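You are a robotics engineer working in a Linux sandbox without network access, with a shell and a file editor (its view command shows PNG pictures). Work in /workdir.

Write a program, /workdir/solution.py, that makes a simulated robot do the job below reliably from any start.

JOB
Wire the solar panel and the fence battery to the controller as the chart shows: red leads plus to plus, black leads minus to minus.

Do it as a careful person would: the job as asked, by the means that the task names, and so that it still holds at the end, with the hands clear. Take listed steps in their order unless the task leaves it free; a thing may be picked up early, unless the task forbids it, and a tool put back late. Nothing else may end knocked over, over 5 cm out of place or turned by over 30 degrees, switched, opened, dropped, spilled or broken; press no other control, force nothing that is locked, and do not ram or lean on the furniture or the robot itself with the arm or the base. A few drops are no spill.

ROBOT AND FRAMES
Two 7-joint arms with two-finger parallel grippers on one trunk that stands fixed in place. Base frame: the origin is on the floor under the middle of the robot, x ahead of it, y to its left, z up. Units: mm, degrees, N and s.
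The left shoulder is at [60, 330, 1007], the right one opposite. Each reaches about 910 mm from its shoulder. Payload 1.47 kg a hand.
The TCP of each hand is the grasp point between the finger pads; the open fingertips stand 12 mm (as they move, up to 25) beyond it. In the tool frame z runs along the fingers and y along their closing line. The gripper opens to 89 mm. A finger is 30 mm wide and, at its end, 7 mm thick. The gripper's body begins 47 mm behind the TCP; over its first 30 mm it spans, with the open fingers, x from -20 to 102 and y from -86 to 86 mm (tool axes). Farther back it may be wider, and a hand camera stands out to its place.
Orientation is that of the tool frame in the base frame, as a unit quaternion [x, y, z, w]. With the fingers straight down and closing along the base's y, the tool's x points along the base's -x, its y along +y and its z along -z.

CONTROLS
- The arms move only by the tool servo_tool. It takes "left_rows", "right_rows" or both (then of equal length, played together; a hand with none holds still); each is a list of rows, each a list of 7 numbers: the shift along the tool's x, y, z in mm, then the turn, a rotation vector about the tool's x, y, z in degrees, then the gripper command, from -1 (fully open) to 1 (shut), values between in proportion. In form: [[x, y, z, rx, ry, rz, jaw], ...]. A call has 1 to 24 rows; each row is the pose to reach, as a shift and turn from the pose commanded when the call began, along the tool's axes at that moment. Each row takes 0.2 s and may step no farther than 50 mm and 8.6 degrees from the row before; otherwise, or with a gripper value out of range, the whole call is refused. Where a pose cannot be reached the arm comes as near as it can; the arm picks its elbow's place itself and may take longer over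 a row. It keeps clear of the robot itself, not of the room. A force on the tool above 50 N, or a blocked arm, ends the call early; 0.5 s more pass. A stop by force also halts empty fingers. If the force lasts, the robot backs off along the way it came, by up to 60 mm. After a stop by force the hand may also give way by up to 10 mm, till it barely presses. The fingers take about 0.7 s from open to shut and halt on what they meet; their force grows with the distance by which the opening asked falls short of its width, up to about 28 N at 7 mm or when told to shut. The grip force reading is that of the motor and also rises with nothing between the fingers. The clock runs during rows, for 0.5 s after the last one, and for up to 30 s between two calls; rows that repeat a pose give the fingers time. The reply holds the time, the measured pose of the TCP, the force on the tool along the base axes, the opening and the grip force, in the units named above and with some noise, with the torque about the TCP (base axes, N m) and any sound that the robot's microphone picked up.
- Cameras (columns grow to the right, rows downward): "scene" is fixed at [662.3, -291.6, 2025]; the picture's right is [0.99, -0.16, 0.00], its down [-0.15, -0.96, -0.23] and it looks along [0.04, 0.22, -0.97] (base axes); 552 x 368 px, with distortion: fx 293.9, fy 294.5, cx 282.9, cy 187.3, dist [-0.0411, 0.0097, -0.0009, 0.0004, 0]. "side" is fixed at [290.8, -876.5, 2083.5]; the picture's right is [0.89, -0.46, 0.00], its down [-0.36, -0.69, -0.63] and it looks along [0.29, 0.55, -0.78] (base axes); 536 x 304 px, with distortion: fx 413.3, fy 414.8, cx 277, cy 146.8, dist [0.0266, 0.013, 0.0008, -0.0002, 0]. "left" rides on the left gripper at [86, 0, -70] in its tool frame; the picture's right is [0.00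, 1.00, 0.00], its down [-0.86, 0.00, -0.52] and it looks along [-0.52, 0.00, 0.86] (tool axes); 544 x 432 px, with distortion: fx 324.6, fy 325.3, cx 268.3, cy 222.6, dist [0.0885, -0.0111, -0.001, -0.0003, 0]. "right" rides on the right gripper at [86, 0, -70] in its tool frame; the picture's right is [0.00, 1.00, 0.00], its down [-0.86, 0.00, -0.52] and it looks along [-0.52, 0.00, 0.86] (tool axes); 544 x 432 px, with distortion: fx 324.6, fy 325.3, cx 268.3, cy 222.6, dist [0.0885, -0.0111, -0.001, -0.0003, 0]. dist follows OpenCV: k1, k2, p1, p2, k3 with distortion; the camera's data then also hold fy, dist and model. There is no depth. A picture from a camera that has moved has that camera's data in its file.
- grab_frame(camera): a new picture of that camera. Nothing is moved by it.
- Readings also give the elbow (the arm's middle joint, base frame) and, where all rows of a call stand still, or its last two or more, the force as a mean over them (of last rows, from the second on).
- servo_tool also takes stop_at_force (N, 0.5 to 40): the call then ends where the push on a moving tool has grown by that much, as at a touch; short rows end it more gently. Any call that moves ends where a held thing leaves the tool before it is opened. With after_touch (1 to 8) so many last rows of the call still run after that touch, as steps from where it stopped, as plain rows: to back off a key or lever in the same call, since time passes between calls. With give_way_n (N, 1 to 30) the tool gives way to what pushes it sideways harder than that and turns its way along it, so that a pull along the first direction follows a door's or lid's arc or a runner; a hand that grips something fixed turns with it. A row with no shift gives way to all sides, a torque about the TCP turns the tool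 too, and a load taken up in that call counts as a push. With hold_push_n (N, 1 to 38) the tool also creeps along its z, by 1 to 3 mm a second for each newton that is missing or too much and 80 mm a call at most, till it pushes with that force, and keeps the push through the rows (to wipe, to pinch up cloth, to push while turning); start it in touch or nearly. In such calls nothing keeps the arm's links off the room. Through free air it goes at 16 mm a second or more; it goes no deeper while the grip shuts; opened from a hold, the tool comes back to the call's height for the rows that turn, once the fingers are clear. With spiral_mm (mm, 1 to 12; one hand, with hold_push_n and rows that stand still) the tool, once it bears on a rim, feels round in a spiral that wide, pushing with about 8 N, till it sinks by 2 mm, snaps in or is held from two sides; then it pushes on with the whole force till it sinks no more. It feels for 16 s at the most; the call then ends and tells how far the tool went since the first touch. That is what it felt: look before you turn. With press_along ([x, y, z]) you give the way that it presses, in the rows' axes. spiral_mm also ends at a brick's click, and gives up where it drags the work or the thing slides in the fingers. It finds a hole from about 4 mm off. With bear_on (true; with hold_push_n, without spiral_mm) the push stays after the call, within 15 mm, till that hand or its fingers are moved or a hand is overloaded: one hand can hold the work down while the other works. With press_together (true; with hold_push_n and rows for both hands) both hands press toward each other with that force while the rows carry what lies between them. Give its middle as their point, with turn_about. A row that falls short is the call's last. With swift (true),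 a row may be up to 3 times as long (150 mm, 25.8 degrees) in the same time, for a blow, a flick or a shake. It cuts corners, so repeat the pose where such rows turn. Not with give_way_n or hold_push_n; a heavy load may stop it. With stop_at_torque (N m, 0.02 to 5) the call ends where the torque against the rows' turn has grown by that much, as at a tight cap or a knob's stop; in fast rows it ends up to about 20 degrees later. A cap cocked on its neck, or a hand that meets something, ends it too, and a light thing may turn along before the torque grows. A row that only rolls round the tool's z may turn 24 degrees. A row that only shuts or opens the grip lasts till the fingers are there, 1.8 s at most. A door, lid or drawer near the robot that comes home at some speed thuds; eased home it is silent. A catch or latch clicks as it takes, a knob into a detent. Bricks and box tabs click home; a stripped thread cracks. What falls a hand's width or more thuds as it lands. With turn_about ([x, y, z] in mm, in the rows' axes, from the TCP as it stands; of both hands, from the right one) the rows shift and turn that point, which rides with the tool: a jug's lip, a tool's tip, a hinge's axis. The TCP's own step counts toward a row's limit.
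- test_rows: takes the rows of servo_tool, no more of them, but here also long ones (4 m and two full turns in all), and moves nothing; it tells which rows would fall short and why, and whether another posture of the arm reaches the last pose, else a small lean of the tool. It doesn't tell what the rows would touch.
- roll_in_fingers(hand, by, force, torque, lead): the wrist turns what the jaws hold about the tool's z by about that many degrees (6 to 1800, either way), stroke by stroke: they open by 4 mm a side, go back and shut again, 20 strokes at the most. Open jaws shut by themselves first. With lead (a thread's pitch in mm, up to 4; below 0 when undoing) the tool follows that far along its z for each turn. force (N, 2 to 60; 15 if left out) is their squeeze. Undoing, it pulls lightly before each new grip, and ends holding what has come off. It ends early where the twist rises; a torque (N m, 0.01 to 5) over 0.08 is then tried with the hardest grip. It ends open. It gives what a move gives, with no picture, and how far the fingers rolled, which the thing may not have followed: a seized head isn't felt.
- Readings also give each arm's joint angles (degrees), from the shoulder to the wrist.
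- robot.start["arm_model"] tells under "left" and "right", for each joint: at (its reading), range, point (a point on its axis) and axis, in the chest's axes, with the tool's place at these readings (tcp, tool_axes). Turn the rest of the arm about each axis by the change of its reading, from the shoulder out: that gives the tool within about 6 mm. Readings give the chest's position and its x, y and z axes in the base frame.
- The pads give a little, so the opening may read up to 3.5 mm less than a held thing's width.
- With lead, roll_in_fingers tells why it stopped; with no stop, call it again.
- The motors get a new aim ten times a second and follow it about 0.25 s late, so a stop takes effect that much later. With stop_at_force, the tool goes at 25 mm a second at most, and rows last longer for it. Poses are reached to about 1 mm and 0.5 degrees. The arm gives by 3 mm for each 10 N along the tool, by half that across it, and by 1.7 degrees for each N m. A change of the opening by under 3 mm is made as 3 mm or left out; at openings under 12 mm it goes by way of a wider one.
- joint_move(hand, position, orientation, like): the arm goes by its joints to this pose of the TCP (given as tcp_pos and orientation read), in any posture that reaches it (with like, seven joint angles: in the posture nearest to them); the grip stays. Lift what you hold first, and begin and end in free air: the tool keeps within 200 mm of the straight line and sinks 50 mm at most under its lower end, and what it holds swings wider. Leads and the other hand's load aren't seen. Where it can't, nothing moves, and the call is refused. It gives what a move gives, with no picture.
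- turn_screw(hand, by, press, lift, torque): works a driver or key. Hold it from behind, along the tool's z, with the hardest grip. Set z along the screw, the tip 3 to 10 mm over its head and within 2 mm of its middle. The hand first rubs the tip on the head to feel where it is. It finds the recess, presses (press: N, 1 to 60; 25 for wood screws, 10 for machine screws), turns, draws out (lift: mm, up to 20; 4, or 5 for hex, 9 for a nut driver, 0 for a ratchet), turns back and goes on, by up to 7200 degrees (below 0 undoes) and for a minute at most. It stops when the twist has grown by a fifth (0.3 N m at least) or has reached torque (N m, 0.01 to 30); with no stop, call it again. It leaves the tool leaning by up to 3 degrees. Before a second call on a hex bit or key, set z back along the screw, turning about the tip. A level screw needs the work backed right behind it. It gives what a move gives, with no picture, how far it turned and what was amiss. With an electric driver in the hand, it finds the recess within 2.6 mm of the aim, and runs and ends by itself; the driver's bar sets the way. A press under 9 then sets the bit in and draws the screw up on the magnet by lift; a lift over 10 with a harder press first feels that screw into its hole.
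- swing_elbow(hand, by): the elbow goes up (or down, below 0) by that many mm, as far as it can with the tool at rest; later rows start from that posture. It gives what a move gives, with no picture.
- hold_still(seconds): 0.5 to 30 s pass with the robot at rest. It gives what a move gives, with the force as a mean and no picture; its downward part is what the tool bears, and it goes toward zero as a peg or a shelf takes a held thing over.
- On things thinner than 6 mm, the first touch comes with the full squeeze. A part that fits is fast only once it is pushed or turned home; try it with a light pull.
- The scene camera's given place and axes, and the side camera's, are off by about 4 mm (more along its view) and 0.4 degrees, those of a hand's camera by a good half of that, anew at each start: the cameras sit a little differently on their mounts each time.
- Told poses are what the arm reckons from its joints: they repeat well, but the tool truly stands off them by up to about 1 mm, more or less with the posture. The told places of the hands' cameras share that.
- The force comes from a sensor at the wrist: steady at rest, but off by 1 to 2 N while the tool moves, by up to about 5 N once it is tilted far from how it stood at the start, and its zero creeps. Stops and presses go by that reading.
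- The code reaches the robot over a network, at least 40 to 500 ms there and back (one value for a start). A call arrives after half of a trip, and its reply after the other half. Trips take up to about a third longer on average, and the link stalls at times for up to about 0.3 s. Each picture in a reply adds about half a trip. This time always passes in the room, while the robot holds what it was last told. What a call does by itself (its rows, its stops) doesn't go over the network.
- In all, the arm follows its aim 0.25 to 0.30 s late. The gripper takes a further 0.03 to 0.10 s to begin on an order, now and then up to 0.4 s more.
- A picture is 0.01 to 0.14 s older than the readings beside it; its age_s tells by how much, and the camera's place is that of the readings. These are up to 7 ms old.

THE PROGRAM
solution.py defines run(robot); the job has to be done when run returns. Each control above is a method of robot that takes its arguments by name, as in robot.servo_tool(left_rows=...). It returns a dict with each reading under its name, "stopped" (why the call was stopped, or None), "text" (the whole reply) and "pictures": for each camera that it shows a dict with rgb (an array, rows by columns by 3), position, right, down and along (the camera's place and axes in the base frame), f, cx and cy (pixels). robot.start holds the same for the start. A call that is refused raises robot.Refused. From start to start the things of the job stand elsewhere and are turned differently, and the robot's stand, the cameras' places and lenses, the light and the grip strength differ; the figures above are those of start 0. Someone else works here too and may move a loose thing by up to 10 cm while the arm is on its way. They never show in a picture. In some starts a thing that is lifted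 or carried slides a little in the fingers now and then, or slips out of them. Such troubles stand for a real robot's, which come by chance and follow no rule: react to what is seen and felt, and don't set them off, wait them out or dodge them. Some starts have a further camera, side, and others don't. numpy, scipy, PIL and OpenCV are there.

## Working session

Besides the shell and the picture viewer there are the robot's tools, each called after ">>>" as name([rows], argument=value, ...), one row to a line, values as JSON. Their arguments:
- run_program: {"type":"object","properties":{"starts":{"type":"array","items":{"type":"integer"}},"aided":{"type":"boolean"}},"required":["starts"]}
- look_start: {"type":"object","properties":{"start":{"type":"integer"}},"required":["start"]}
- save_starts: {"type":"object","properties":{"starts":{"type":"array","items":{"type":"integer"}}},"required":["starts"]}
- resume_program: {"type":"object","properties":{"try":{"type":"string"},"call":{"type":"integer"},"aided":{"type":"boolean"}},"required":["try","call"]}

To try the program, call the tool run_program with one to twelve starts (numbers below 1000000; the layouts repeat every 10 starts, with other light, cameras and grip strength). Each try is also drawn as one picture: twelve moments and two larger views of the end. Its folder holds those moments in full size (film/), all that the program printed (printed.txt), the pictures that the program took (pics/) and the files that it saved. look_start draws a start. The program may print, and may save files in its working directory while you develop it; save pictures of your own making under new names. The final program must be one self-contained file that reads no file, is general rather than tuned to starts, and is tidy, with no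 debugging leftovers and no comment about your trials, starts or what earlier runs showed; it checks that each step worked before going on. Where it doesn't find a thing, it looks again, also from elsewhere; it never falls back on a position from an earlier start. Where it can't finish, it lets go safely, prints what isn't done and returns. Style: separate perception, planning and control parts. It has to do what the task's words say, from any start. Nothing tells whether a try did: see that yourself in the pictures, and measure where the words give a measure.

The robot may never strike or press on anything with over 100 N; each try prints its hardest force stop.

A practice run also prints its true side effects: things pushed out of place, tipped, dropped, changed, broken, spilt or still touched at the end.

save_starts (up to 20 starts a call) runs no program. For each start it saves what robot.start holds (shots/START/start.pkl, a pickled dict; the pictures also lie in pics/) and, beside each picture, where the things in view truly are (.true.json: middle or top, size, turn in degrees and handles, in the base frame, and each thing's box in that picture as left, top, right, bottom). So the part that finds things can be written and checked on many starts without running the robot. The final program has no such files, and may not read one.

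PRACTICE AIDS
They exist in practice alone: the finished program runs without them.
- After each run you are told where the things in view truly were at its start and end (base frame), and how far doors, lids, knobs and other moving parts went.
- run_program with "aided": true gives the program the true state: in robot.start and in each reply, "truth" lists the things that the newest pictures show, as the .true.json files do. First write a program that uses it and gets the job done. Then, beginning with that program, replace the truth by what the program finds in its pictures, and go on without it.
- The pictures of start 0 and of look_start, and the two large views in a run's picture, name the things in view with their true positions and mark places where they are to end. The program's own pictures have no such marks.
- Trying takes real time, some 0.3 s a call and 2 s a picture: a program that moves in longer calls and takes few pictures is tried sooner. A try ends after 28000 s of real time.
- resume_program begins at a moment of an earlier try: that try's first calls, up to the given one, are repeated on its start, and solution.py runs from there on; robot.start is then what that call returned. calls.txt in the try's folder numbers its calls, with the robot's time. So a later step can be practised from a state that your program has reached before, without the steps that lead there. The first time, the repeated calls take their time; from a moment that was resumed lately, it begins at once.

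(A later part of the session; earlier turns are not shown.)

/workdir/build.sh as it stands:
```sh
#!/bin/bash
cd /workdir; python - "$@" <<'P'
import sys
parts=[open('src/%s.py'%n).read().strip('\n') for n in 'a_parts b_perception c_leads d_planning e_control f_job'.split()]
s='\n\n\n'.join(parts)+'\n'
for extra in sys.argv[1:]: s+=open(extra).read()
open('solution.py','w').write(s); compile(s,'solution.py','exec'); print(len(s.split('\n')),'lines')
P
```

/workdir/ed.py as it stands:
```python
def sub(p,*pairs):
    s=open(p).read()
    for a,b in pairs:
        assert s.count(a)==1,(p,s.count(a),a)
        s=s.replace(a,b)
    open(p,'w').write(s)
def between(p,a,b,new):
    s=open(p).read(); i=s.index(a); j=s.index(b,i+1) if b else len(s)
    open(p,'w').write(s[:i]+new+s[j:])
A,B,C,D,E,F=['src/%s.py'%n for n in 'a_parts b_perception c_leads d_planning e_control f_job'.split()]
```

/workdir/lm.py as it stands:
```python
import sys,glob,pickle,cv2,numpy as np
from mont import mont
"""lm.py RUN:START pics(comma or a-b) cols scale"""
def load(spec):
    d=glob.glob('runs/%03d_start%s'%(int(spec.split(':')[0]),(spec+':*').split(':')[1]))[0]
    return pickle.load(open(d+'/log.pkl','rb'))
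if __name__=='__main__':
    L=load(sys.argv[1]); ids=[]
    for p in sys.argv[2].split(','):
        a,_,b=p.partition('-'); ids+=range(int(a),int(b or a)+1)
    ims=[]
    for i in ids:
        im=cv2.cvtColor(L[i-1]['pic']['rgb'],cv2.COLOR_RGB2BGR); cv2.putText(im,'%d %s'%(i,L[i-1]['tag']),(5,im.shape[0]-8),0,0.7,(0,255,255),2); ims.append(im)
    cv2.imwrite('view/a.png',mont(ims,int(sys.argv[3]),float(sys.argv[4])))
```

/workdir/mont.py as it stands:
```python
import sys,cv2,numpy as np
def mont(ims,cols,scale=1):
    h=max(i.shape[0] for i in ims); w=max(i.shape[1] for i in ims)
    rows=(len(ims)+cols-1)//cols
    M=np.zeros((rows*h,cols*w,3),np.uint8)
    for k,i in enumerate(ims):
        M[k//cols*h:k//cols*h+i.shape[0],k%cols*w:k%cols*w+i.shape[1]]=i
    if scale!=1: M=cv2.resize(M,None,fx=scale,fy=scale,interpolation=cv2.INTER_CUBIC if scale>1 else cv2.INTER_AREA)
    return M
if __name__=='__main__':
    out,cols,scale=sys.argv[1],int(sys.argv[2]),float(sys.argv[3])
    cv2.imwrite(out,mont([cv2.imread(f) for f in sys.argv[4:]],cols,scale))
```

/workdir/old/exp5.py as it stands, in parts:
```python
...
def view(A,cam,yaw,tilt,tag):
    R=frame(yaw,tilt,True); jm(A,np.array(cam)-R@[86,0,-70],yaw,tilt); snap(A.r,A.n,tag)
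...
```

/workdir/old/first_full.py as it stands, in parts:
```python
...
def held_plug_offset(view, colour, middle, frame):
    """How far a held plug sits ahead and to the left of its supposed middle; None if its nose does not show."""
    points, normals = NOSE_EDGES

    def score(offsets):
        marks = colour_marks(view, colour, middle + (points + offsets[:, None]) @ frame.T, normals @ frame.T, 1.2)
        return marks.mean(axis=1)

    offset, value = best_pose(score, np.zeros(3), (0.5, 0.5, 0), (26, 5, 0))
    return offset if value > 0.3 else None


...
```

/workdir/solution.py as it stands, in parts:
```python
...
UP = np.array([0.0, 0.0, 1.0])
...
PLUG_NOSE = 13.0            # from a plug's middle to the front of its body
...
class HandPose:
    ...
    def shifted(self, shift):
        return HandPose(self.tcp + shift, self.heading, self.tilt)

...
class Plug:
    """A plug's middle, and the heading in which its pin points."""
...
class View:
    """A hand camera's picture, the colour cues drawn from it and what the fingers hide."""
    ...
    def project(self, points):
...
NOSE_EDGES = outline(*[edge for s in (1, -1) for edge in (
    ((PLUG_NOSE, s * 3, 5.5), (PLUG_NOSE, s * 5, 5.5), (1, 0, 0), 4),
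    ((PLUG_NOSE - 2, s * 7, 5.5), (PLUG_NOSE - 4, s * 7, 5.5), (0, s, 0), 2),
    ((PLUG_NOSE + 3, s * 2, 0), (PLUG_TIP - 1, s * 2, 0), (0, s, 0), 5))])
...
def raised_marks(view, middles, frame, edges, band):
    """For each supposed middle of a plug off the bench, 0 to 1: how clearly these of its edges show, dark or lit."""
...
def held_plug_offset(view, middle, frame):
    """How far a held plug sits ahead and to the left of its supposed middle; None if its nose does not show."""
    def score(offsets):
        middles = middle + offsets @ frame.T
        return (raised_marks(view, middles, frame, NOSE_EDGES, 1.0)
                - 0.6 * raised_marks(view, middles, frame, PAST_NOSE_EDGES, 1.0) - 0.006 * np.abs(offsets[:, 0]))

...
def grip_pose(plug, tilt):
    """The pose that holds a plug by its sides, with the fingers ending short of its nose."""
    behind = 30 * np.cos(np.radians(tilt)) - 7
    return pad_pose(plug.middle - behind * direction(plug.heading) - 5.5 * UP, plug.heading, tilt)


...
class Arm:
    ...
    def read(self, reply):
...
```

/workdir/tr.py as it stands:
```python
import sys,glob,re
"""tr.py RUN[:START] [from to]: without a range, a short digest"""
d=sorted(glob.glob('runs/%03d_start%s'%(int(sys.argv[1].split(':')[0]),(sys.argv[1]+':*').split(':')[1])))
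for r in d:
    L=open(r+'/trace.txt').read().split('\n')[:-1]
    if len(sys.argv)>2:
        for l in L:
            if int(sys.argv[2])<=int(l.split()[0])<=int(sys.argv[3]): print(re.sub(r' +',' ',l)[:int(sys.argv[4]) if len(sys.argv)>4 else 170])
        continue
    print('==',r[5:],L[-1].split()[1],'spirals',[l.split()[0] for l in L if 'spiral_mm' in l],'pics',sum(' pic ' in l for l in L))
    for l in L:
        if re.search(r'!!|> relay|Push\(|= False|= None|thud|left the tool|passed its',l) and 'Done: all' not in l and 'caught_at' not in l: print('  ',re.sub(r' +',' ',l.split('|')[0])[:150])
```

>>> run_program(starts=[100,101,102,103,104,105,106,107,108,109], aided=true)

```text
start 100: the program ran to its end; ended at 809 s after 370 calls; force stops 0; side effects: none; picture: runs/030_start100/film.png
truly, at the start (base frame, mm): red lead middle [551.0, 420.0, 743.0]; red plug middle [646.0, 479.0, 747.0], turned -73.0 degrees; red plug middle [662.0, 427.0, 747.0], turned -73.0 degrees; black lead middle [586.0, 305.0, 743.0]; black plug middle [670.0, 377.0, 747.0], turned -63.0 degrees; black plug middle [695.0, 329.0, 747.0], turned -63.0 degrees; red lead middle [568.0, -335.0, 743.0]; red plug middle [676.0, -307.0, 747.0], turned -89.0 degrees; red plug middle [677.0, -361.0, 747.0], turned -89.0 degrees; black lead middle [718.0, -381.0, 743.0]; black plug middle [784.0, -286.0, 747.0], turned -69.0 degrees; black plug middle [803.0, -336.0, 747.0], turned -69.0 degrees; fence battery middle [653.0, -105.0, 793.0], turned -68.0 degrees
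truly, at the end (base frame, mm): red lead middle [583.0, 192.0, 764.0]; red plug middle [687.0, 266.0, 778.0], turned -90.0 degrees; red plug middle [687.0, 115.0, 778.0], turned -90.0 degrees; black lead middle [591.0, 148.0, 771.0]; black plug middle [686.0, 70.0, 778.0], turned -90.0 degrees; black plug middle [686.0, 220.0, 778.0], turned 77.0 degrees; red lead middle [558.0, -75.0, 779.0]; red plug middle [599.0, -152.0, 778.0], turned -158.0 degrees; red plug middle [687.0, 10.0, 778.0], turned -89.0 degrees; black lead middle [586.0, -124.0, 781.0]; black plug middle [623.0, -190.0, 778.0], turned -59.0 degrees
Done: all eight plugs are seated.
TRUTH r[687, 266, 778]/0 r[687, 115, 778]/0 b[686, 70, 778]/0 b[686, 220, 778]/167~91 r[599, -152, 778]/-68 r[687, 10, 778]/1~91 b[686, -35, 778]/0 b[623, -190, 778]/31 BAT[663, -139, 793]/32
time 808.7 calls 370

start 101: the program ran to its end; ended at 699 s after 328 calls; force stops 0; side effects: none; picture: runs/030_start101/film.png
truly, at the start (base frame, mm): red lead middle [770.0, 485.0, 743.0]; red plug middle [881.0, 474.0, 747.0], turned -110.0 degrees; red plug middle [863.0, 423.0, 747.0], turned -110.0 degrees; black lead middle [542.0, 328.0, 743.0]; black plug middle [641.0, 377.0, 747.0], turned -78.0 degrees; black plug middle [652.0, 324.0, 747.0], turned -78.0 degrees; red lead middle [615.0, -298.0, 743.0]; red plug middle [726.0, -301.0, 747.0], turned -106.0 degrees; red plug middle [712.0, -353.0, 747.0], turned -106.0 degrees; black lead middle [665.0, -406.0, 743.0]; black plug middle [775.0, -414.0, 747.0], turned -108.0 degrees; black plug middle [759.0, -465.0, 747.0], turned -108.0 degrees; fence battery middle [749.0, -187.0, 793.0], turned -101.0 degrees
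truly, at the end (base frame, mm): red lead middle [584.0, 191.0, 760.0]; red plug middle [687.0, 266.0, 778.0], turned -91.0 degrees; red plug middle [687.0, 115.0, 778.0], turned -90.0 degrees; black lead middle [585.0, 145.0, 759.0]; black plug middle [686.0, 220.0, 778.0], turned -90.0 degrees; black plug middle [687.0, 70.0, 778.0], turned -90.0 degrees; red lead middle [596.0, -74.0, 770.0]; red plug middle [693.0, -153.0, 778.0], turned 101.0 degrees; red plug middle [687.0, 10.0, 778.0], turned -90.0 degrees; black lead middle [602.0, -113.0, 766.0]; black plug middle [686.0, -198.0, 778.0], turned -101.0 degrees; black plug middle [686.0, -35.0, 778.0], turned -90.0 degrees
Done: all eight plugs are seated.
TRUTH r[687, 266, 778]/-1 r[687, 115, 778]/0~91 b[686, 220, 778]/0 b[687, 70, 778]/0 r[693, -153, 778]/-169~91 r[687, 10, 778]/0~91 b[686, -198, 778]/-11~91 b[686, -35, 778]/0
time 699.0 calls 328

start 102: the program ran to its end; ended at 786 s after 395 calls; force stops 0; side effects: none; picture: runs/030_start102/film.png
truly, at the start (base frame, mm): red lead middle [598.0, 600.0, 743.0]; red plug middle [708.0, 582.0, 747.0], turned -113.0 degrees; red plug middle [687.0, 532.0, 747.0], turned -113.0 degrees; black lead middle [576.0, 284.0, 743.0]; black plug middle [648.0, 369.0, 747.0], turned -54.0 degrees; black plug middle [679.0, 325.0, 747.0], turned -54.0 degrees; red lead middle [788.0, -142.0, 743.0]; red plug middle [890.0, -188.0, 747.0], turned -128.0 degrees; red plug middle [855.0, -229.0, 747.0], turned -128.0 degrees; black lead middle [694.0, -511.0, 743.0]; black plug middle [764.0, -425.0, 747.0], turned -53.0 degrees; black plug middle [797.0, -468.0, 747.0], turned -53.0 degrees; fence battery middle [624.0, -88.0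, 793.0], turned -70.0 degrees
truly, at the end (base frame, mm): red lead middle [584.0, 191.0, 761.0]; red plug middle [687.0, 265.0, 778.0], turned -90.0 degrees; red plug middle [687.0, 115.0, 778.0], turned -90.0 degrees; black lead middle [584.0, 145.0, 759.0]; black plug middle [686.0, 220.0, 778.0], turned -90.0 degrees; black plug middle [687.0, 70.0, 778.0], turned -90.0 degrees; red lead middle [550.0, -40.0, 760.0]; red plug middle [542.0, -112.0, 778.0], turned -51.0 degrees; red plug middle [686.0, 10.0, 778.0], turned -89.0 degrees; black lead middle [554.0, -63.0, 766.0]; black plug middle [571.0, -146.0, 778.0], turned -51.0 degrees; black plug middle [686.0, -34.0, 778.0], turned -92.0 degrees
Done: all eight plugs are seated.
TRUTH r[687, 265, 778]/0 r[687, 115, 778]/0~91 b[686, 220, 778]/0~91 b[687, 70, 778]/0~91 r[542, -112, 778]/39~91 r[686, 10, 778]/1 b[571, -146, 778]/39 b[686, -34, 778]/-2 BAT[603, -90, 793]/40
time 785.6 calls 395

start 103: the program ran to its end; ended at 445 s after 224 calls; force stops 0; side effects: sk red1 lead is still touched; picture: runs/030_start103/film.png
truly, at the start (base frame, mm): red lead middle [604.0, 569.0, 743.0]; red plug middle [715.0, 558.0, 747.0], turned -110.0 degrees; red plug middle [697.0, 507.0, 747.0], turned -110.0 degrees; black lead middle [534.0, 331.0, 743.0]; black plug middle [641.0, 361.0, 747.0], turned -88.0 degrees; black plug middle [643.0, 307.0, 747.0], turned -88.0 degrees; red lead middle [757.0, -293.0, 743.0]; red plug middle [853.0, -237.0, 747.0], turned -74.0 degrees; red plug middle [868.0, -289.0, 747.0], turned -73.0 degrees; black lead middle [563.0, -403.0, 743.0]; black plug middle [673.0, -395.0, 747.0], turned -100.0 degrees; black plug middle [664.0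, -448.0, 747.0], turned -100.0 degrees
truly, at the end (base frame, mm): red lead middle [604.0, 569.0, 743.0]; red plug middle [715.0, 558.0, 747.0], turned -110.0 degrees; red plug middle [697.0, 507.0, 747.0], turned -110.0 degrees; black lead middle [534.0, 331.0, 743.0]; black plug middle [641.0, 361.0, 747.0], turned -88.0 degrees; black plug middle [643.0, 307.0, 747.0], turned -88.0 degrees; red lead middle [872.0, -357.0, 859.0]; red plug middle [908.0, -357.0, 816.0], turned 167.0 degrees; red plug middle [908.0, -397.0, 756.0], turned -174.0 degrees; black lead middle [563.0, -403.0, 743.0]; black plug middle [674.0, -395.0, 747.0], turned -101.0 degrees; black plug middle [664.0, -448.0, 747.0], turned -100.0 degrees; wiring chart middle [1063.0, -178.0, 873.0], turned -96.0 degrees; fence battery middle [704.0, -190.0, 793.0], turned -123.0 degrees
Setback at the controller's battery plus socket: the arm fell short of its goal
Setback at the controller's battery plus socket: the red plug is not where it was seen
Setback at the controller's battery plus socket: cannot find the red lead
Setback at the controller's battery plus socket: the red plug is not where it was seen
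Setback at the controller's battery plus socket: the fingers came down on something
Setback at the controller's battery plus socket: the fingers came down on something
Setback at the controller's battery plus socket: the arm fell short of its goal
too many setbacks
TRUTH r[715, 558, 747]/-20 r[697, 507, 747]/-20 b[641, 361, 747]/2 b[643, 307, 747]/2 r[661, -292, 748]/29 r[663, -311, 748]/-142~89 b[674, -395, 747]/-11 b[664, -448, 747]/-10 BAT[704, -190, 793]/-33
time 445.1 calls 224

start 104: the program ran to its end; ended at 773 s after 399 calls; force stops 0; side effects: none; picture: runs/030_start104/film.png
truly, at the start (base frame, mm): red lead middle [716.0, 513.0, 743.0]; red plug middle [821.0, 549.0, 747.0], turned -85.0 degrees; red plug middle [825.0, 495.0, 747.0], turned -85.0 degrees; black lead middle [545.0, 313.0, 743.0]; black plug middle [643.0, 365.0, 747.0], turned -76.0 degrees; black plug middle [656.0, 312.0, 747.0], turned -76.0 degrees; red lead middle [605.0, -337.0, 743.0]; red plug middle [708.0, -294.0, 747.0], turned -81.0 degrees; red plug middle [716.0, -347.0, 747.0], turned -81.0 degrees; black lead middle [567.0, -494.0, 743.0]; black plug middle [648.0, -418.0, 747.0], turned -61.0 degrees; black plug middle [674.0, -466.0, 747.0], turned -61.0 degrees; fence battery middle [618.0, -66.0, 793.0], turned -54.0 degrees
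truly, at the end (base frame, mm): red lead middle [584.0, 190.0, 761.0]; red plug middle [687.0, 265.0, 778.0], turned -90.0 degrees; red plug middle [686.0, 115.0, 778.0], turned -90.0 degrees; black lead middle [584.0, 145.0, 759.0]; black plug middle [686.0, 220.0, 778.0], turned -90.0 degrees; black plug middle [686.0, 69.0, 778.0], turned -90.0 degrees; red lead middle [551.0, -62.0, 773.0]; red plug middle [562.0, -133.0, 778.0], turned 178.0 degrees; red plug middle [687.0, 10.0, 778.0], turned -89.0 degrees; black lead middle [559.0, -85.0, 767.0]; black plug middle [597.0, -161.0, 778.0], turned -41.0 degrees; black plug middle [687.0, -34.0, 778.0], turned -91.0 degrees
Done: all eight plugs are seated.
TRUTH r[687, 265, 778]/0 r[686, 115, 778]/0 b[686, 220, 778]/0 b[686, 69, 778]/0~91 r[562, -133, 778]/-92 r[687, 10, 778]/1 b[597, -161, 778]/49 b[687, -34, 778]/-1 BAT[619, -101, 793]/49
time 773.3 calls 399

start 105: the program ran to its end; ended at 727 s after 356 calls; force stops 0; side effects: none; picture: runs/030_start105/film.png
truly, at the start (base frame, mm): red lead middle [758.0, 412.0, 743.0]; red plug middle [842.0, 485.0, 747.0], turned -63.0 degrees; red plug middle [867.0, 437.0, 747.0], turned -63.0 degrees; black lead middle [578.0, 452.0, 743.0]; black plug middle [689.0, 451.0, 747.0], turned -104.0 degrees; black plug middle [675.0, 399.0, 747.0], turned -104.0 degrees; red lead middle [559.0, -270.0, 743.0]; red plug middle [669.0, -285.0, 747.0], turned -111.0 degrees; red plug middle [649.0, -335.0, 747.0], turned -111.0 degrees; black lead middle [662.0, -422.0, 743.0]; black plug middle [772.0, -434.0, 747.0], turned -110.0 degrees; black plug middle [753.0, -485.0, 747.0], turned -110.0 degrees; fence battery middle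 [647.0, -150.0, 793.0], turned -116.0 degrees
truly, at the end (base frame, mm): red lead middle [584.0, 190.0, 761.0]; red plug middle [686.0, 266.0, 778.0], turned -90.0 degrees; red plug middle [687.0, 114.0, 778.0], turned -90.0 degrees; black lead middle [584.0, 144.0, 759.0]; black plug middle [686.0, 220.0, 778.0], turned -90.0 degrees; black plug middle [687.0, 70.0, 778.0], turned -90.0 degrees; red lead middle [582.0, -27.0, 770.0]; red plug middle [655.0, -117.0, 778.0], turned -143.0 degrees; red plug middle [687.0, 10.0, 778.0], turned -89.0 degrees; black lead middle [577.0, -56.0, 762.0]; black plug middle [624.0, -149.0, 778.0], turned -134.0 degrees; black plug middle [686.0, -35.0, 778.0], turned -90.0 degrees; fence battery middle [683.0, -175.0, 793.0], turned -134.0 degrees
Done: all eight plugs are seated.
TRUTH r[686, 266, 778]/0~91 r[687, 114, 778]/0 b[686, 220, 778]/0 b[687, 70, 778]/0 r[655, -117, 778]/-53 r[687, 10, 778]/1 b[624, -149, 778]/-44 b[686, -35, 778]/0 BAT[683, -175, 793]/-44
time 726.7 calls 356

start 106: the program ran to its end; ended at 651 s after 306 calls; force stops 0; side effects: none; picture: runs/030_start106/film.png
truly, at the start (base frame, mm): red lead middle [665.0, 463.0, 743.0]; red plug middle [741.0, 544.0, 747.0], turned -57.0 degrees; red plug middle [771.0, 499.0, 747.0], turned -57.0 degrees; black lead middle [593.0, 415.0, 744.0]; black plug middle [703.0, 415.0, 747.0], turned -105.0 degrees; black plug middle [690.0, 359.0, 747.0], turned -106.0 degrees; red lead middle [667.0, -312.0, 743.0]; red plug middle [777.0, -296.0, 747.0], turned -96.0 degrees; red plug middle [772.0, -350.0, 747.0], turned -96.0 degrees; black lead middle [749.0, -511.0, 743.0]; black plug middle [842.0, -452.0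, 747.0], turned -72.0 degrees; black plug middle [859.0, -503.0, 747.0], turned -72.0 degrees; fence battery middle [774.0, -178.0, 793.0], turned -91.0 degrees
truly, at the end (base frame, mm): red lead middle [584.0, 190.0, 761.0]; red plug middle [687.0, 265.0, 778.0], turned -89.0 degrees; red plug middle [687.0, 115.0, 778.0], turned -90.0 degrees; black lead middle [585.0, 144.0, 759.0]; black plug middle [686.0, 220.0, 778.0], turned -90.0 degrees; black plug middle [687.0, 70.0, 778.0], turned -90.0 degrees; red lead middle [607.0, -85.0, 770.0]; red plug middle [714.0, -154.0, 778.0], turned -138.0 degrees; red plug middle [686.0, 10.0, 778.0], turned -89.0 degrees; black lead middle [615.0, -121.0, 769.0]; black plug middle [713.0, -199.0, 778.0], turned -91.0 degrees; black plug middle [687.0, -35.0, 778.0], turned -89.0 degrees
Done: all eight plugs are seated.
TRUTH r[687, 265, 778]/1 r[687, 115, 778]/0 b[686, 220, 778]/0 b[687, 70, 778]/0 r[714, -154, 778]/-48 r[686, 10, 778]/1 b[713, -199, 778]/-1~91 b[687, -35, 778]/1
time 650.5 calls 306

start 107: the program ran to its end; ended at 617 s after 307 calls; force stops 0; side effects: none; picture: runs/030_start107/film.png
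truly, at the start (base frame, mm): red lead middle [581.0, 502.0, 743.0]; red plug middle [674.0, 562.0, 747.0], turned -69.0 degrees; red plug middle [688.0, 520.0, 747.0], turned -68.0 degrees; black lead middle [648.0, 441.0, 743.0]; black plug middle [756.0, 466.0, 747.0], turned -91.0 degrees; black plug middle [755.0, 412.0, 747.0], turned -91.0 degrees; red lead middle [669.0, -348.0, 743.0]; red plug middle [759.0, -283.0, 747.0], turned -68.0 degrees; red plug middle [779.0, -334.0, 747.0], turned -68.0 degrees; black lead middle [801.0, -357.0, 743.0]; black plug middle [904.0, -306.0, 747.0], turned -107.0 degrees; black plug middle [888.0, -358.0, 747.0], turned -107.0 degrees
truly, at the end (base frame, mm): red lead middle [583.0, 190.0, 761.0]; red plug middle [685.0, 266.0, 778.0], turned -90.0 degrees; red plug middle [686.0, 115.0, 778.0], turned -90.0 degrees; black lead middle [584.0, 145.0, 759.0]; black plug middle [686.0, 220.0, 778.0], turned -90.0 degrees; black plug middle [687.0, 70.0, 778.0], turned -90.0 degrees; red lead middle [607.0, -49.0, 761.0]; red plug middle [687.0, 11.0, 778.0], turned -90.0 degrees; red plug middle [714.0, -143.0, 778.0], turned -91.0 degrees; black lead middle [638.0, -95.0, 763.0]; black plug middle [686.0, -35.0, 778.0], turned -89.0 degrees; black plug middle [715.0, -188.0, 778.0], turned -91.0 degrees
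Done: all eight plugs are seated.
TRUTH r[685, 266, 778]/0 r[686, 115, 778]/0~91 b[686, 220, 778]/0 b[687, 70, 778]/0~91 r[687, 11, 778]/0 r[714, -143, 778]/-1~91 b[686, -35, 778]/1 b[715, -188, 778]/-1~91 BAT[775, -166, 793]/0
time 617.1 calls 307

start 108: the program ran to its end; ended at 678 s after 351 calls; force stops 0; side effects: none; picture: runs/030_start108/film.png
truly, at the start (base frame, mm): red lead middle [651.0, 501.0, 743.0]; red plug middle [745.0, 562.0, 747.0], turned -71.0 degrees; red plug middle [762.0, 510.0, 747.0], turned -71.0 degrees; black lead middle [625.0, 432.0, 769.0]; black plug middle [728.0, 388.0, 749.0], turned 158.0 degrees; black plug middle [688.0, 356.0, 747.0], turned -165.0 degrees; red lead middle [660.0, -294.0, 743.0]; red plug middle [772.0, -291.0, 747.0], turned -102.0 degrees; red plug middle [760.0, -343.0, 747.0], turned -102.0 degrees; black lead middle [603.0, -421.0, 743.0]; black plug middle [714.0, -424.0, 747.0], turned -106.0 degrees; black plug middle [700.0, -476.0, 747.0], turned -106.0 degrees; fence battery middle [699.0, -171.0, 793.0], turned -117.0 degrees
truly, at the end (base frame, mm): red lead middle [583.0, 190.0, 764.0]; red plug middle [687.0, 266.0, 778.0], turned -90.0 degrees; red plug middle [687.0, 115.0, 778.0], turned -90.0 degrees; black lead middle [585.0, 149.0, 761.0]; black plug middle [687.0, 220.0, 778.0], turned -90.0 degrees; black plug middle [687.0, 70.0, 778.0], turned -23.0 degrees; red lead middle [578.0, -40.0, 771.0]; red plug middle [656.0, -124.0, 778.0], turned 132.0 degrees; red plug middle [687.0, 10.0, 778.0], turned -90.0 degrees; black lead middle [578.0, -75.0, 763.0]; black plug middle [636.0, -164.0, 778.0], turned -117.0 degrees; black plug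 middle [686.0, -35.0, 778.0], turned -90.0 degrees
Done: all eight plugs are seated.
TRUTH r[687, 266, 778]/0 r[687, 115, 778]/0~91 b[687, 220, 778]/0 b[687, 70, 778]/67 r[656, -124, 778]/-138~91 r[687, 10, 778]/0 b[636, -164, 778]/-27 b[686, -35, 778]/0
time 677.9 calls 351

start 109: the program ran to its end; ended at 646 s after 300 calls; force stops 0; side effects: none; picture: runs/030_start109/film.png
truly, at the start (base frame, mm): red lead middle [615.0, 555.0, 743.0]; red plug middle [725.0, 570.0, 747.0], turned -96.0 degrees; red plug middle [719.0, 516.0, 747.0], turned -96.0 degrees; black lead middle [625.0, 337.0, 743.0]; black plug middle [710.0, 409.0, 747.0], turned -63.0 degrees; black plug middle [734.0, 361.0, 747.0], turned -63.0 degrees; red lead middle [547.0, -276.0, 743.0]; red plug middle [635.0, -208.0, 747.0], turned -66.0 degrees; red plug middle [657.0, -257.0, 747.0], turned -66.0 degrees; black lead middle [786.0, -461.0, 743.0]; black plug middle [881.0, -403.0, 747.0], turned -72.0 degrees; black plug middle [897.0, -454.0, 747.0], turned -72.0 degrees; fence battery middle [771.0, -162.0, 793.0], turned -90.0 degrees
truly, at the end (base frame, mm): red lead middle [583.0, 191.0, 765.0]; red plug middle [686.0, 266.0, 778.0], turned -90.0 degrees; red plug middle [687.0, 115.0, 778.0], turned -90.0 degrees; black lead middle [587.0, 153.0, 767.0]; black plug middle [687.0, 70.0, 778.0], turned -90.0 degrees; black plug middle [687.0, 220.0, 778.0], turned 90.0 degrees; red lead middle [597.0, -69.0, 760.0]; red plug middle [687.0, 10.0, 778.0], turned -90.0 degrees; red plug middle [711.0, -139.0, 778.0], turned -91.0 degrees; black lead middle [615.0, -113.0, 765.0]; black plug middle [710.0, -184.0, 778.0], turned -91.0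 degrees; black plug middle [686.0, -35.0, 778.0], turned -90.0 degrees
Done: all eight plugs are seated.
TRUTH r[686, 266, 778]/0 r[687, 115, 778]/0 b[687, 70, 778]/0 b[687, 220, 778]/-180 r[687, 10, 778]/0~91 r[711, -139, 778]/-1 b[710, -184, 778]/-1 b[686, -35, 778]/0 BAT[771, -162, 793]/0
time 646.2 calls 300
```

```bash
cd /workdir; python tr.py 30; python tr.py 30:103 14 75 330 | grep -v "elbow" | sed 's/| r\[715[^B]*b\[643, 307, 747\]\/2/|/'
```

```text
== 030_start100 809s spirals ['309'] pics 45
    17 32s pushes_aside = [Push(270 0.00 100)] 
    190 418s pushes_back = [Push(90 0.15 60)] 
== 030_start101 699s spirals ['199'] pics 42
== 030_start102 786s spirals [] pics 46
    17 28s pushes_aside = [Push(270 0.00 130)] 
    22 37s > relay red L(P([ 857.1 -229.7 751.3] -38 s1.21) P([ 891.5 -189.3 751.3] -38 s1.21) s2.07)
    43 105s pushes_aside = [Push(270 0.00 120)] 
    214 451s pushes_back = [Push(90 0.15 120)] 
== 030_start103 443s spirals [] pics 43
    25 45s > relay red L(P([ 851.5 -237.6 748.5] 16 s1.11) P([ 866.7 -288.8 748.5] 15 s1.07) s1.96)
    37 84s !! Setback at the controller's battery plus socket: the arm fell short of its goal
    75 158s !! Setback at the controller's battery plus socket: the red plug is not where it was seen
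    109 216s !! Setback at the controller's battery plus socket: cannot find the red lead
    131 254s !! Setback at the controller's battery plus socket: the red plug is not where it was seen
    150 283s > relay red L(P([564.3 -99.4 748.5] -66 s0.76) P([559.5 -81.6 748.5] -82 s0.70) s1.17)
    154 296s !! Setback at the controller's battery plus socket: the fingers came down on something
    179 338s . [ 653.3 -369.1 1015. ] f [ 0. -0.1 -0.3] w 88.8 heard: thud
    198 372s !! Setback at the controller's battery plus socket: the fingers came down on something
    211 391s > relay red L(P([ 660.7 -290.6 748.5] 27 s0.98) P([ 663.7 -311. 748.5] 36 s0.96) s1.79)
    221 432s !! Setback at the controller's battery plus socket: the arm fell short of its goal
== 030_start104 773s spirals [] pics 50
    19 30s pushes_aside = [Push(270 -0.15 170)] 
    25 40s > relay red L(P([ 715.4 -347.2 749.9] 8 s1.11) P([ 707. -294.8 749.9] 8 s1.10) s2.02)
    44 98s pushes_aside = [Push(270 -0.15 170)] 
    224 448s pushes_back = [Push(90 0.30 140)] 
== 030_start105 727s spirals [] pics 45
    20 32s pushes_aside = [Push(0 -0.45 40)] 
== 030_start106 650s spirals ['292'] pics 41
== 030_start107 617s spirals [] pics 43
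== 030_start108 678s spirals ['292'] pics 40
== 030_start109 646s spirals [] pics 41
 14 26s pic 6 survey H([ 450. -450. 1050.] -10 20) q [-118 64 129 132 -57 81 36]
 14 26s mount_error = [[ 1.1 0. -0.5], .] 
 14 26s find_devices = {panel:panel([703.3 243.8 774.4] -0.2), controller:controller([701.3 40.1 776.5] 0.0), battery:battery([ 667.1 -167.1 773.8] -31.7)} 
 14 26s find_devices = {panel:panel([699.7 242.9 779.5] -0.3), controller:controller([699.7 40.8 779.5] 0.0), battery:battery([ 664.1 -163.1 779.5] -31.2)} 
 14 26s find_devices = {battery:battery([ 664.2 -165.2 779.5] -31.5), controller:controller([699.6 38.7 779.5] -0.2)} 
 18 33s pic 7 find_battery H([ 563. -102. 927.] -31 58) q [ -28 62 90 123 -114 109 122]
 18 33s tracked_battery = battery([ 663.1 -164.4 779.5] -31.6) | r[853, -237, 747]/16 r[868, -289, 747]/17 b[673, -395, 747]/-10 b[664, -448, 747]/-10 BAT[705, -190, 793]/-31
 18 33s pushes_aside = [] 
 18 33s > connect the controller's battery plus socket 0
 23 41s pic 8 find_leads H([ 553. -350. 1017.] 0 33) q [-98 61 115 133 -76 63 46]
 25 45s pic 9 find_leads H([ 693. -349. 1016.] 0 33) q [-70 57 96 105 -78 60 41]
 25 45s find_leads = {red:L(P([ 851.5 -237.6 748.5] 16 s1.11) P([ 866.7 -288.8 748.5] 15 s1.07) s1.96), black:L(P([ 662.9 -446.2 748.5] -11 s0.78) P([ 672.3 -393.2 748.5] -11 s0.77) s1.36)} | r[853, -237, 747]/16 r[868, -289, 747]/17 b[673, -395, 747
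 25 45s caught_at = 16 
 25 45s > relay red L(P([ 851.5 -237.6 748.5] 16 s1.11) P([ 866.7 -288.8 748.5] 15 s1.07) s1.96)
 25 45s caught_at = 16 
 25 45s laying_place = [ 929.9 -370.3 741.5] 
 25 45s > laying_poses [ 929.9 -370.3 741.5] Handle([ 689. -301. 744.] hang 230 cord) G(H([ 687. -314. 771.] 83 48) 26) -1
 25 45s > take G(H([ 687. -314. 771.] 83 48) 26) 741.5
 33 66s . [ 687.2 -313.8 767.6] f [0.2 0. 0.6] w 25.6 stopped in row 13 (right hand): the force on the tool change
 34 67s . [ 687.2 -313.8 767.6] f [0.3 0. 0.2] w 25.6 
 35 68s . [ 687.1 -314. 767.8] f [-0.1 -0.5 0.1] w 3.1 
 35 68s take = -3.1 
 37 84s SHORT at H([ 764. -366. 1007.] 79 48) q [-28. 72. 66. 21. -13. 94. -82.] goal [H([ 690. -358. 890.] 83 48), H([ 690. -358. 1006.] 83 48), H([ 927. -378. 1007.] 71 48), H([ 927. -378. 1007.] 71 48), H([ 893. -378. 973.] 71 48), H([ 801. -378. 904.] 71 48), H([ 732. -378. 777.] 71 48)] ['right hand out of reach, approached
 37 84s !! Setback at the controller's battery plus socket: the arm fell short of its goal
 37 84s > recover
 39 96s . [ 764.3 -365. 773.9] f [-0.1 -0.1 -0.2] w 25.9 
 40 98s > check_sockets -1
 41 99s . [ 764.7 -364.8 861.6] f [-0.2 -0.2 -0.4] w 25.9 
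 47 110s pic 10 find_battery H([ 563. -102. 927.] -31 58) q [ -27 63 91 123 -114 110 121]
 47 110s tracked_battery = battery([ 662.4 -163.7 779.5] -32.6) | r[605, -50, 805]/-73~37 r[553, -62, 775]/-70~16 b[673, -395, 747]/-11 b[664, -448, 747]/-10 BAT[704, -190, 793]/-33
 47 110s pushes_aside = [] 
 47 110s > connect the controller's battery plus socket 1
 52 117s pic 11 find_leads H([ 552. -350. 1016.] -0 33) q [-98 62 115 133 -76 64 47]
 54 120s pic 12 find_leads H([ 692. -349. 1016.] 0 33) q [-71 58 96 105 -79 61 41]
 58 127s pic 13 find_leads H([ 542. -159. 1017.] 0 33) q [-67 57 114 128 -81 74 72]
 63 135s pic 14 find_leads H([ 522. -479. 1015.] 0 33) q [-120 59 114 134 -65 53 24]
 67 143s pic 15 find_leads H([ 783. -260. 1016.] 0 33) q [-41 57 81 80 -76 62 41]
 72 152s pic 16 find_leads H([5.320e+02 1.000e+00 1.016e+03] 0 33) q [-31 55 103 110 -86 84 85]
 72 152s find_leads = {black:L(P([ 661.7 -444.4 748.5] -10 s0.90) P([ 670.9 -391.8 748.5] -11 s0.84) s1.53), red:L(P([555.1 -46.6 748.5] -50 s0.87) s0.51)} | r[529, 96, 900]/-25~29 r[498, 63, 872]/-21~11 b[673, -395, 747]/-11 b[664, -448, 747]/-10 BA
 72 152s caught_at = None 
 74 158s . [515.1 -32.4 887.3] f [ 0.1 -0.4 -0.5] w 88.8 
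 75 158s pic 17 hover H([515. -32. 887.] -21 33) q [-27 57 89 118 -92 86 113]
 75 158s plug_near = P([564.3 -57.4 748.5] -59 s0.01) | r[541, 26, 763]/-70~32 r[503, -3, 763]/-70~33 b[673, -395, 747]/-11 b[664, -448, 747]/-10 BAT[704, -190, 793]/-33
 75 158s !! Setback at the controller's battery plus socket: the red plug is not where it was seen
 75 158s > recover
```

```bash
cd /workdir; python lm.py 30:103 9,10,13,16,17,19 3 0.8; python tr.py 30:103 199 224 420 | grep -v "elbow" | sed 's/| r\[715[^B]*b\[643, 307, 747\]\/2/|/'
```

```text
 199 374s > check_sockets -1
 206 384s pic 42 find_battery H([ 562. -100. 928.] -32 58) q [ -26 61 90 122 -112 109 123]
 206 384s tracked_battery = battery([ 662.4 -163.5 779.5] -32.4) | r[661, -292, 748]/29 r[663, -311, 748]/-142~89 b[674, -395, 747]/-11 b[664, -448, 747]/-10 BAT[704, -190, 793]/-33
 206 384s pushes_aside = [] 
 206 384s > connect the controller's battery plus socket 6
 211 391s pic 43 find_leads H([ 553. -348. 1016.] 0 33) q [-98 61 115 133 -76 62 47]
 211 391s find_leads = {red:L(P([ 660.7 -290.6 748.5] 27 s0.98) P([ 663.7 -311. 748.5] 36 s0.96) s1.79), black:L(P([ 662.5 -446. 748.5] -11 s0.74) P([ 685.5 -395.8 748.5] -5 s0.51) s1.18)} | r[661, -292, 748]/29 r[663, -311, 748]/-142~89 b[674, -395, 747]/-11 b[664, -448, 747]/-10 BAT[704, -190, 793]/-33
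 211 391s > relay red L(P([ 660.7 -290.6 748.5] 27 s0.98) P([ 663.7 -311. 748.5] 36 s0.96) s1.79)
 211 391s caught_at = None 
 211 391s laying_place = [ 929.5 -369.6 741.5] 
 211 391s > laying_poses [ 929.5 -369.6 741.5] Handle([ 677. -419. 744.] hang 230 cord) G(H([ 676. -425. 772.] 80 35) 26) -1
 211 391s > take G(H([ 676. -425. 772.] 80 35) 26) 741.5
 217 409s . [ 676.2 -424.7 768.8] f [0.2 0.2 0.5] w 25.6 stopped in row 13 (right hand): the force on the tool change
 218 410s . [ 676. -424.4 769.7] f [0.1 0. 0.2] w 25.6 
 219 412s . [ 676.1 -424.4 769.9] f [0. 0.2 0.5] w 3.1 
 219 412s take = -2.2 
 221 432s SHORT at H([ 888. -377. 1007.] -13 35) q [ -7. 66. 27. 24. -36. 59. 19.] goal [H([ 676. -424. 880.] 80 35), H([ 676. -424. 1006.] 80 35), H([ 928. -369. 1009.] -30 35), H([ 928. -369. 1009.] -30 35), H([ 893. -369. 974.] -30 50), H([ 801. -369. 905.] -30 35), H([ 732. -369. 779.] -30 35)] ['right hand out of reach, approached as far as the arm can: row 3 (row 3: the arm is stretched; short by 8.0 mm and 3.0
 221 432s !! Setback at the controller's battery plus socket: the arm fell short of its goal
 221 432s > recover
 223 443s . [ 887.4 -376.3 774.1] f [0.1 0.3 0. ] w 26.4 
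```

View /workdir/view/a.png

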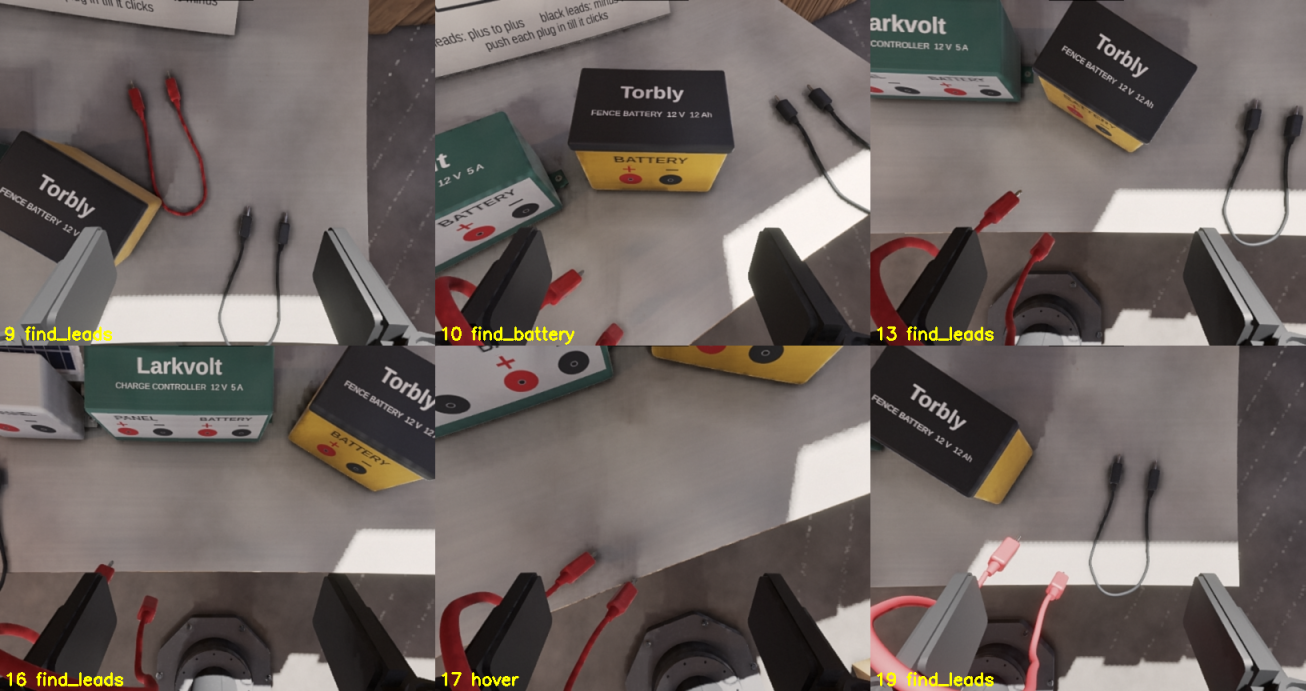

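```bash
cd /workdir; grep -l "left the tool" runs/*/trace.txt | while read f; do grep -H "left the tool" $f | cut -c1-150; done | tail; echo; grep -h "held_plug_offset" runs/0{25,27,29,30}*/trace.txt | sed 's/.*\[//; s/\]//' | python -c "
import sys,numpy as np
a=np.array([[float(x) for x in l.split()] for l in sys.stdin if 'None' not in l]); print(len(a)); print(np.unique(np.round(a[:,0]),return_counts=True)); print(np.unique(a[:,1],return_counts=True))"; grep -H "held_plug_offset = \[ *-\?\([5-9]\|1[0-9]\)\." runs/0{25,27,29,30}*/trace.txt | cut -c1-120
```

```text
runs/019_start0/trace.txt:  44    77s       . [ 656.8 -185.8  787.4] f [-3.6 -1.   2.3] w 82.3 stopped in row 2 (right hand): the held thing left the 
runs/019_start2/trace.txt:  64   135s       . [ 654.5 -189.5  788.9] f [-1.4  0.6  1.4] w 79.7 stopped in row 2 (right hand): the held thing left the 
runs/020_start0/trace.txt:  44    78s       . [ 658.4 -192.8  790.8] f [-2.6 -0.1 -0.8] w 80.2 stopped in row 2 (right hand): the held thing left the 
runs/020_start8/trace.txt:  30    59s       . [ 666.1 -177.   790.1] f [-0.1  0.3  0.3] w 80.2 stopped in row 2 (right hand): the held thing left the 
runs/023_start0/trace.txt:  44    80s       . [ 659.2 -191.8  791.2] f [-2.9 -0.3 -1. ] w 79.9 stopped in row 2 (right hand): the held thing left the 
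runs/029_start5/trace.txt:  33    71s       . [ 628.5 -119.3  788.8] f [-2.2  0.6 -0.4] w 82.5 stopped in row 2 (right hand): the held thing left the 

195
(array([-2., -1.,  0.,  1.,  2.,  3.,  4.,  6.,  8.]), array([ 6,  9, 68, 33, 64,  4,  9,  1,  1]))
(array([-1.5, -1. , -0.5,  0. ,  0.5,  1. ,  1.5]), array([ 1,  7, 43, 82, 52,  6,  4]))
runs/029_start7/trace.txt: 144   308s    held_plug_offset = [5.5 0.5 0. ] 
runs/030_start100/trace.txt: 169   380s    held_plug_offset = [ 8.  -0.5  0. ] 
```

```bash
cd /workdir; python tr.py 30:100 158 182 150 | grep -v elbow | cut -c1-140; python tr.py 29:7 134 150 150 | grep -v elbow| cut -c1-140; python lm.py 30:100 20,24 2 1
```

```text
 158 339s . [ 613.5 -328.1 892.2] f [0.2 0.1 0. ] w 35.6 
 163 352s . [ 639.5 -355.9 764.7] f [-0.1 -0.2 0. ] w 35.6 stopped in row 13 (right hand): the force on the tool change
 164 354s . [ 639.5 -355.6 765.7] f [-0.1 -0.3 0. ] w 35.6 
 165 355s . [ 639.6 -355.6 765.7] f [ 0. -0.1 0. ] w 13.9 
 165 355s take = -1.6 
 168 380s > insert S([701.2 -35.3 779.3] 0.5) -2 -1.6
 169 380s pic 27 insert H([626. -36. 814.] 1 42) q [ -27 62 72 112 -116 61 98]
 169 380s held_plug_offset = [ 8. -0.5 0. ] 
 169 380s find_socket = S([700.1 -34.7 779.3] 0.5) 
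 171 386s find_hole = True 
 172 388s . [668.3 -34.2 796.9] f [-0.3 -0.1 -0.3] w 13.9 
 173 389s . [669.6 -33.9 796.8] f [-2.4 0.6 -0.3] w 13.9 
 174 391s . [670.7 -33.7 796.8] f [-4.6 0. 0.4] w 13.9 
 175 393s . [673.4 -34.3 796.5] f [-3. 0.4 -0.1] w 13.9 
 176 395s . [674.2 -34.3 796.5] f [-5.2 -1.1 0.6] w 13.9 
 177 396s . [675.2 -34. 796.9] f [-9.3 -2.5 0.6] w 13.9 
 178 398s . [675.7 -34.2 796.6] f [-12.2 -3.2 1.8] w 13.9 
 179 400s . [675.8 -34.2 795.6] f [-13.6 -2.7 1.6] w 13.9 
 180 402s . [679.4 -34.1 796.4] f [-9. 0.6 -0.9] w 13.9 heard: snap
 180 402s push_home = True 
 181 404s . [679.4 -34.4 796.3] f [ 1.6 4.1 -4.2] w 13.9 
 182 406s . [679.4 -34.2 796.4] f [ 3.9 3.9 -3.5] w 13.9 
 182 406s holds_against_pull = True 
 135 278s . [ 671.1 -295.7 888.2] f [ 0.5 -1.1 -0.3] w 88.8 
 136 278s pic 23 hover H([ 671. -296. 888.] -77 33) q [-32 61 77 86 -86 100 126]
 136 278s plug_near = P([ 679.4 -336.7 748.2] -108 s0.82) | r[674, 562, 747]/21 r[688, 520, 747]/22 b[756, 466, 747]/-1 b[755, 412, 747]/-1 
 136 278s > take G(H([ 683. -325. 770.] -108 10) 36) 741.2
 137 280s . [ 670.9 -295.3 890.6] f [ 0.5 -0.9 -0.3] w 35.5 
 140 291s . [ 683.1 -324.9 766.8] f [ 0.4 -0.3 0.8] w 35.5 stopped in row 13 (right hand): the force on the tool change
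 141 292s . [ 683.2 -325.1 768. ] f [ 0.5 -0.3 0.1] w 35.5 
 142 293s . [ 683.3 -325.1 767.9] f [0.5 0. 0.2] w 14.1 
 142 293s take = -2.0 
 143 308s > insert S([702.1 -35.1 779.2] 0.5) 10 -2.0
 144 308s pic 24 insert H([625. -36. 814.] 1 42) q [ -29 68 76 113 -120 67 96]
 144 308s held_plug_offset = [5.5 0.5 0. ] 
 144 308s find_socket = S([700.4 -34.5 779.2] 0.5) 
 146 314s . [663.1 -35. 799.5] f [-1. -0.1 0.8] w 14.1 
 146 314s find_hole = True 
 147 315s . [664.5 -34.8 799.5] f [-3.7 -1. 0.7] w 14.1 
 148 317s . [667.2 -35. 799.5] f [-3. -0.7 0.3] w 14.1 
 149 319s . [668.3 -34.9 799.7] f [-5.4 -1.6 1. ] w 14.1 
 150 320s . [669. -34.9 799.8] f [-7.8 -2.6 1.9] w 14.1 
```

```bash
cd /workdir; cat > t10.py <<'P'
import sys,re,glob; exec(open('solution.py').read().split('# ---- development')[0])
from lm import load
from mont import mont
ims=[]
for spec,i,tilt,rise in [('30:100',27,-2,-1.6),('29:7',24,10,-2.0),('30:101',10,20,-2.0)]:
    e=load(spec)[i-1]; v=View(e['pic'],e['tcp'],e['tool'],e['opening'],e['err'])
    level = grip_pose(Plug(np.zeros(3), 0.0), tilt).shifted(rise * UP)
    frame = e['tool'] @ level.frame.T; mid=e['tcp'] - frame @ level.tcp
    off=held_plug_offset(v,mid,frame); print(spec,e['tag'],off,[ (t['centre'],((np.array(t['centre'])-mid)@frame).round(1)) for t in e['truth'] if 'plug' in t['name'] and np.linalg.norm(np.array(t['centre'])-mid)<20])
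    c=v.project(mid+frame@[15,0,0]).astype(int); S=6;R=50
    im=cv2.resize(cv2.cvtColor(e['pic']['rgb'],cv2.COLOR_RGB2BGR)[c[1]-R:c[1]+R,c[0]-R:c[0]+R],None,fx=S,fy=S,interpolation=cv2.INTER_CUBIC)
    im=(255*(im/255.)**0.6).astype(np.uint8)
    for o,col in ((np.zeros(3),(0,255,0)),(off,(255,0,255))):
        for p in v.project(mid+(NOSE_EDGES[0]+o)@frame.T): cv2.circle(im,tuple(((p-c+R+0.5)*S).astype(int)),2,col,-1)
    ims.append(im)
cv2.imwrite('view/a.png',mont(ims,3,0.75))
P
python t10.py
```

```text
30:100 insert [ 8.  -0.5  0. ] [([643.0, -37.0, 804.0], array([-1.6, -0.7, -1.8]))]
29:7 insert [5.5 0.5 0. ] [([647.0, -35.0, 804.0], array([ 1. ,  0.4, -0.7]))]
30:101 insert [ 1.5 -0.5  0. ] [([649.0, 8.0, 799.0], array([ 1.1, -1.5, -1. ]))]
```

View /workdir/view/a.png

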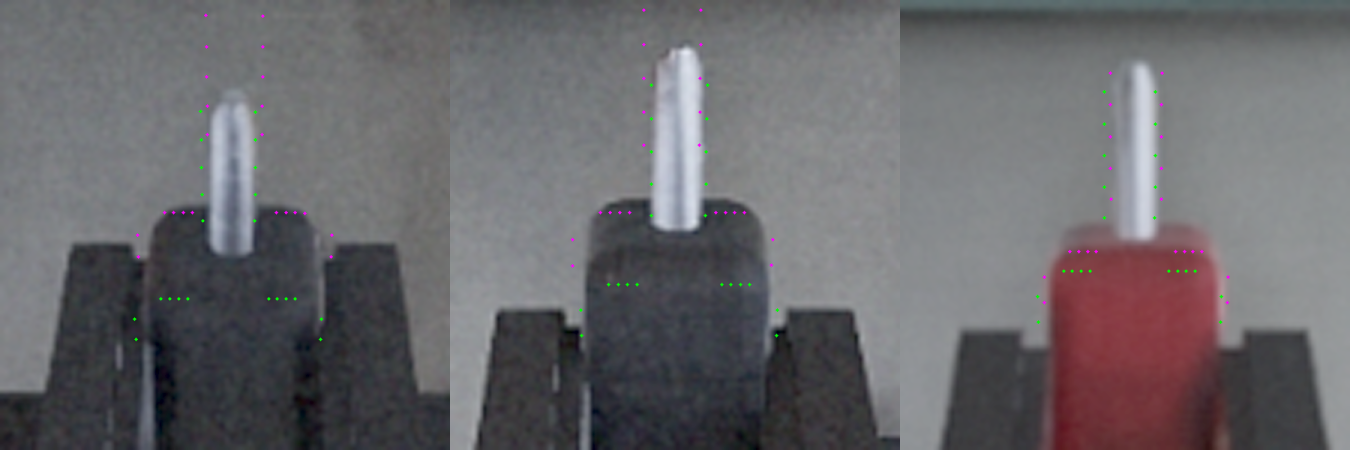

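```bash
cd /workdir; cat > t11.py <<'P'
import sys,re,glob,pickle; exec(open('solution.py').read().split('# ---- development')[0])
res={}
for d in sorted(glob.glob('runs/02[579]_*')+glob.glob('runs/03*')):
    try: L=pickle.load(open(d+'/log.pkl','rb'))
    except Exception: continue
    for l in open(d+'/trace.txt'):
        m=re.search(r'> insert S\(.*\) (-?\d+) (-?[\d.]+)',l)
        if m: tilt,rise=float(m[1]),float(m[2])
        m=re.search(r'pic (\d+) insert',l)
        if not m: continue
        e=L[int(m[1])-1]; v=View(e['pic'],e['tcp'],e['tool'],e['opening'],e['err'])
        level = grip_pose(Plug(np.zeros(3), 0.0), tilt).shifted(rise * UP)
        frame = e['tool'] @ level.frame.T; mid=e['tcp'] - frame @ level.tcp
        off=held_plug_offset(v,mid,frame)
        tr=[(np.array(t['centre'])-mid)@frame for t in e['truth'] if 'plug' in t['name'] and np.linalg.norm(np.array(t['centre'])-mid)<20]
        if off is None: print('None',d,m[1]); continue
        if tr: res.setdefault(tilt,[]).append((off-tr[0])[:2])
for t,r in sorted(res.items()):
    r=np.array(r); print(t,len(r),r.mean(0).round(1),r.std(0).round(1),r.min(0).round(1),r.max(0).round(1))
P
python t11.py; cat > /tmp/e1.py <<'P'
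exec(open('ed.py').read())
sub(C,('''    def score(offsets):
        middles = middle + offsets @ frame.T
        return (raised_marks(view, middles, frame, NOSE_EDGES, 1.0)
''','''    points, normals = NOSE_EDGES
    if (view.position - middle) @ frame[:, 0] > PLUG_NOSE:      # from ahead, the nose's outline is its lower edge
        points = np.where(normals[:, :1] > 0, points * (1, 1, -1), points)

    def score(offsets):
        middles = middle + offsets @ frame.T
        return (raised_marks(view, middles, frame, (points, normals), 1.0)
'''))
P
python /tmp/e1.py; ./build.sh dev.py; python t11.py
```

```text
-2.0 1 [9.6 0.2] [0. 0.] [9.6 0.2] [9.6 0.2]
10.0 3 [ 2.1 -0.3] [1.9 0.4] [-0.2 -0.8] [4.5 0.1]
20.0 146 [1.7 0. ] [1.  0.6] [-0.7 -1.9] [4.5 1.5]
30.0 32 [1.3 0.3] [0.9 0.5] [-1.2 -0.7] [3.1 1.3]
42.0 13 [ 0.2 -0.3] [0.7 0.6] [-1.  -1.3] [1.7 0.7]
1741 lines
-2.0 1 [1.6 0.7] [0. 0.] [1.6 0.7] [1.6 0.7]
10.0 3 [ 0.9 -0.3] [0.4 0.1] [ 0.5 -0.4] [ 1.4 -0.1]
20.0 146 [ 0.5 -0. ] [1.  0.6] [-1.8 -1.9] [3.  1.5]
30.0 32 [0.8 0.3] [0.7 0.5] [-0.2 -0.7] [2.2 1.3]
42.0 13 [ 0.2 -0.3] [0.7 0.6] [-1.  -1.3] [1.7 0.7]
```

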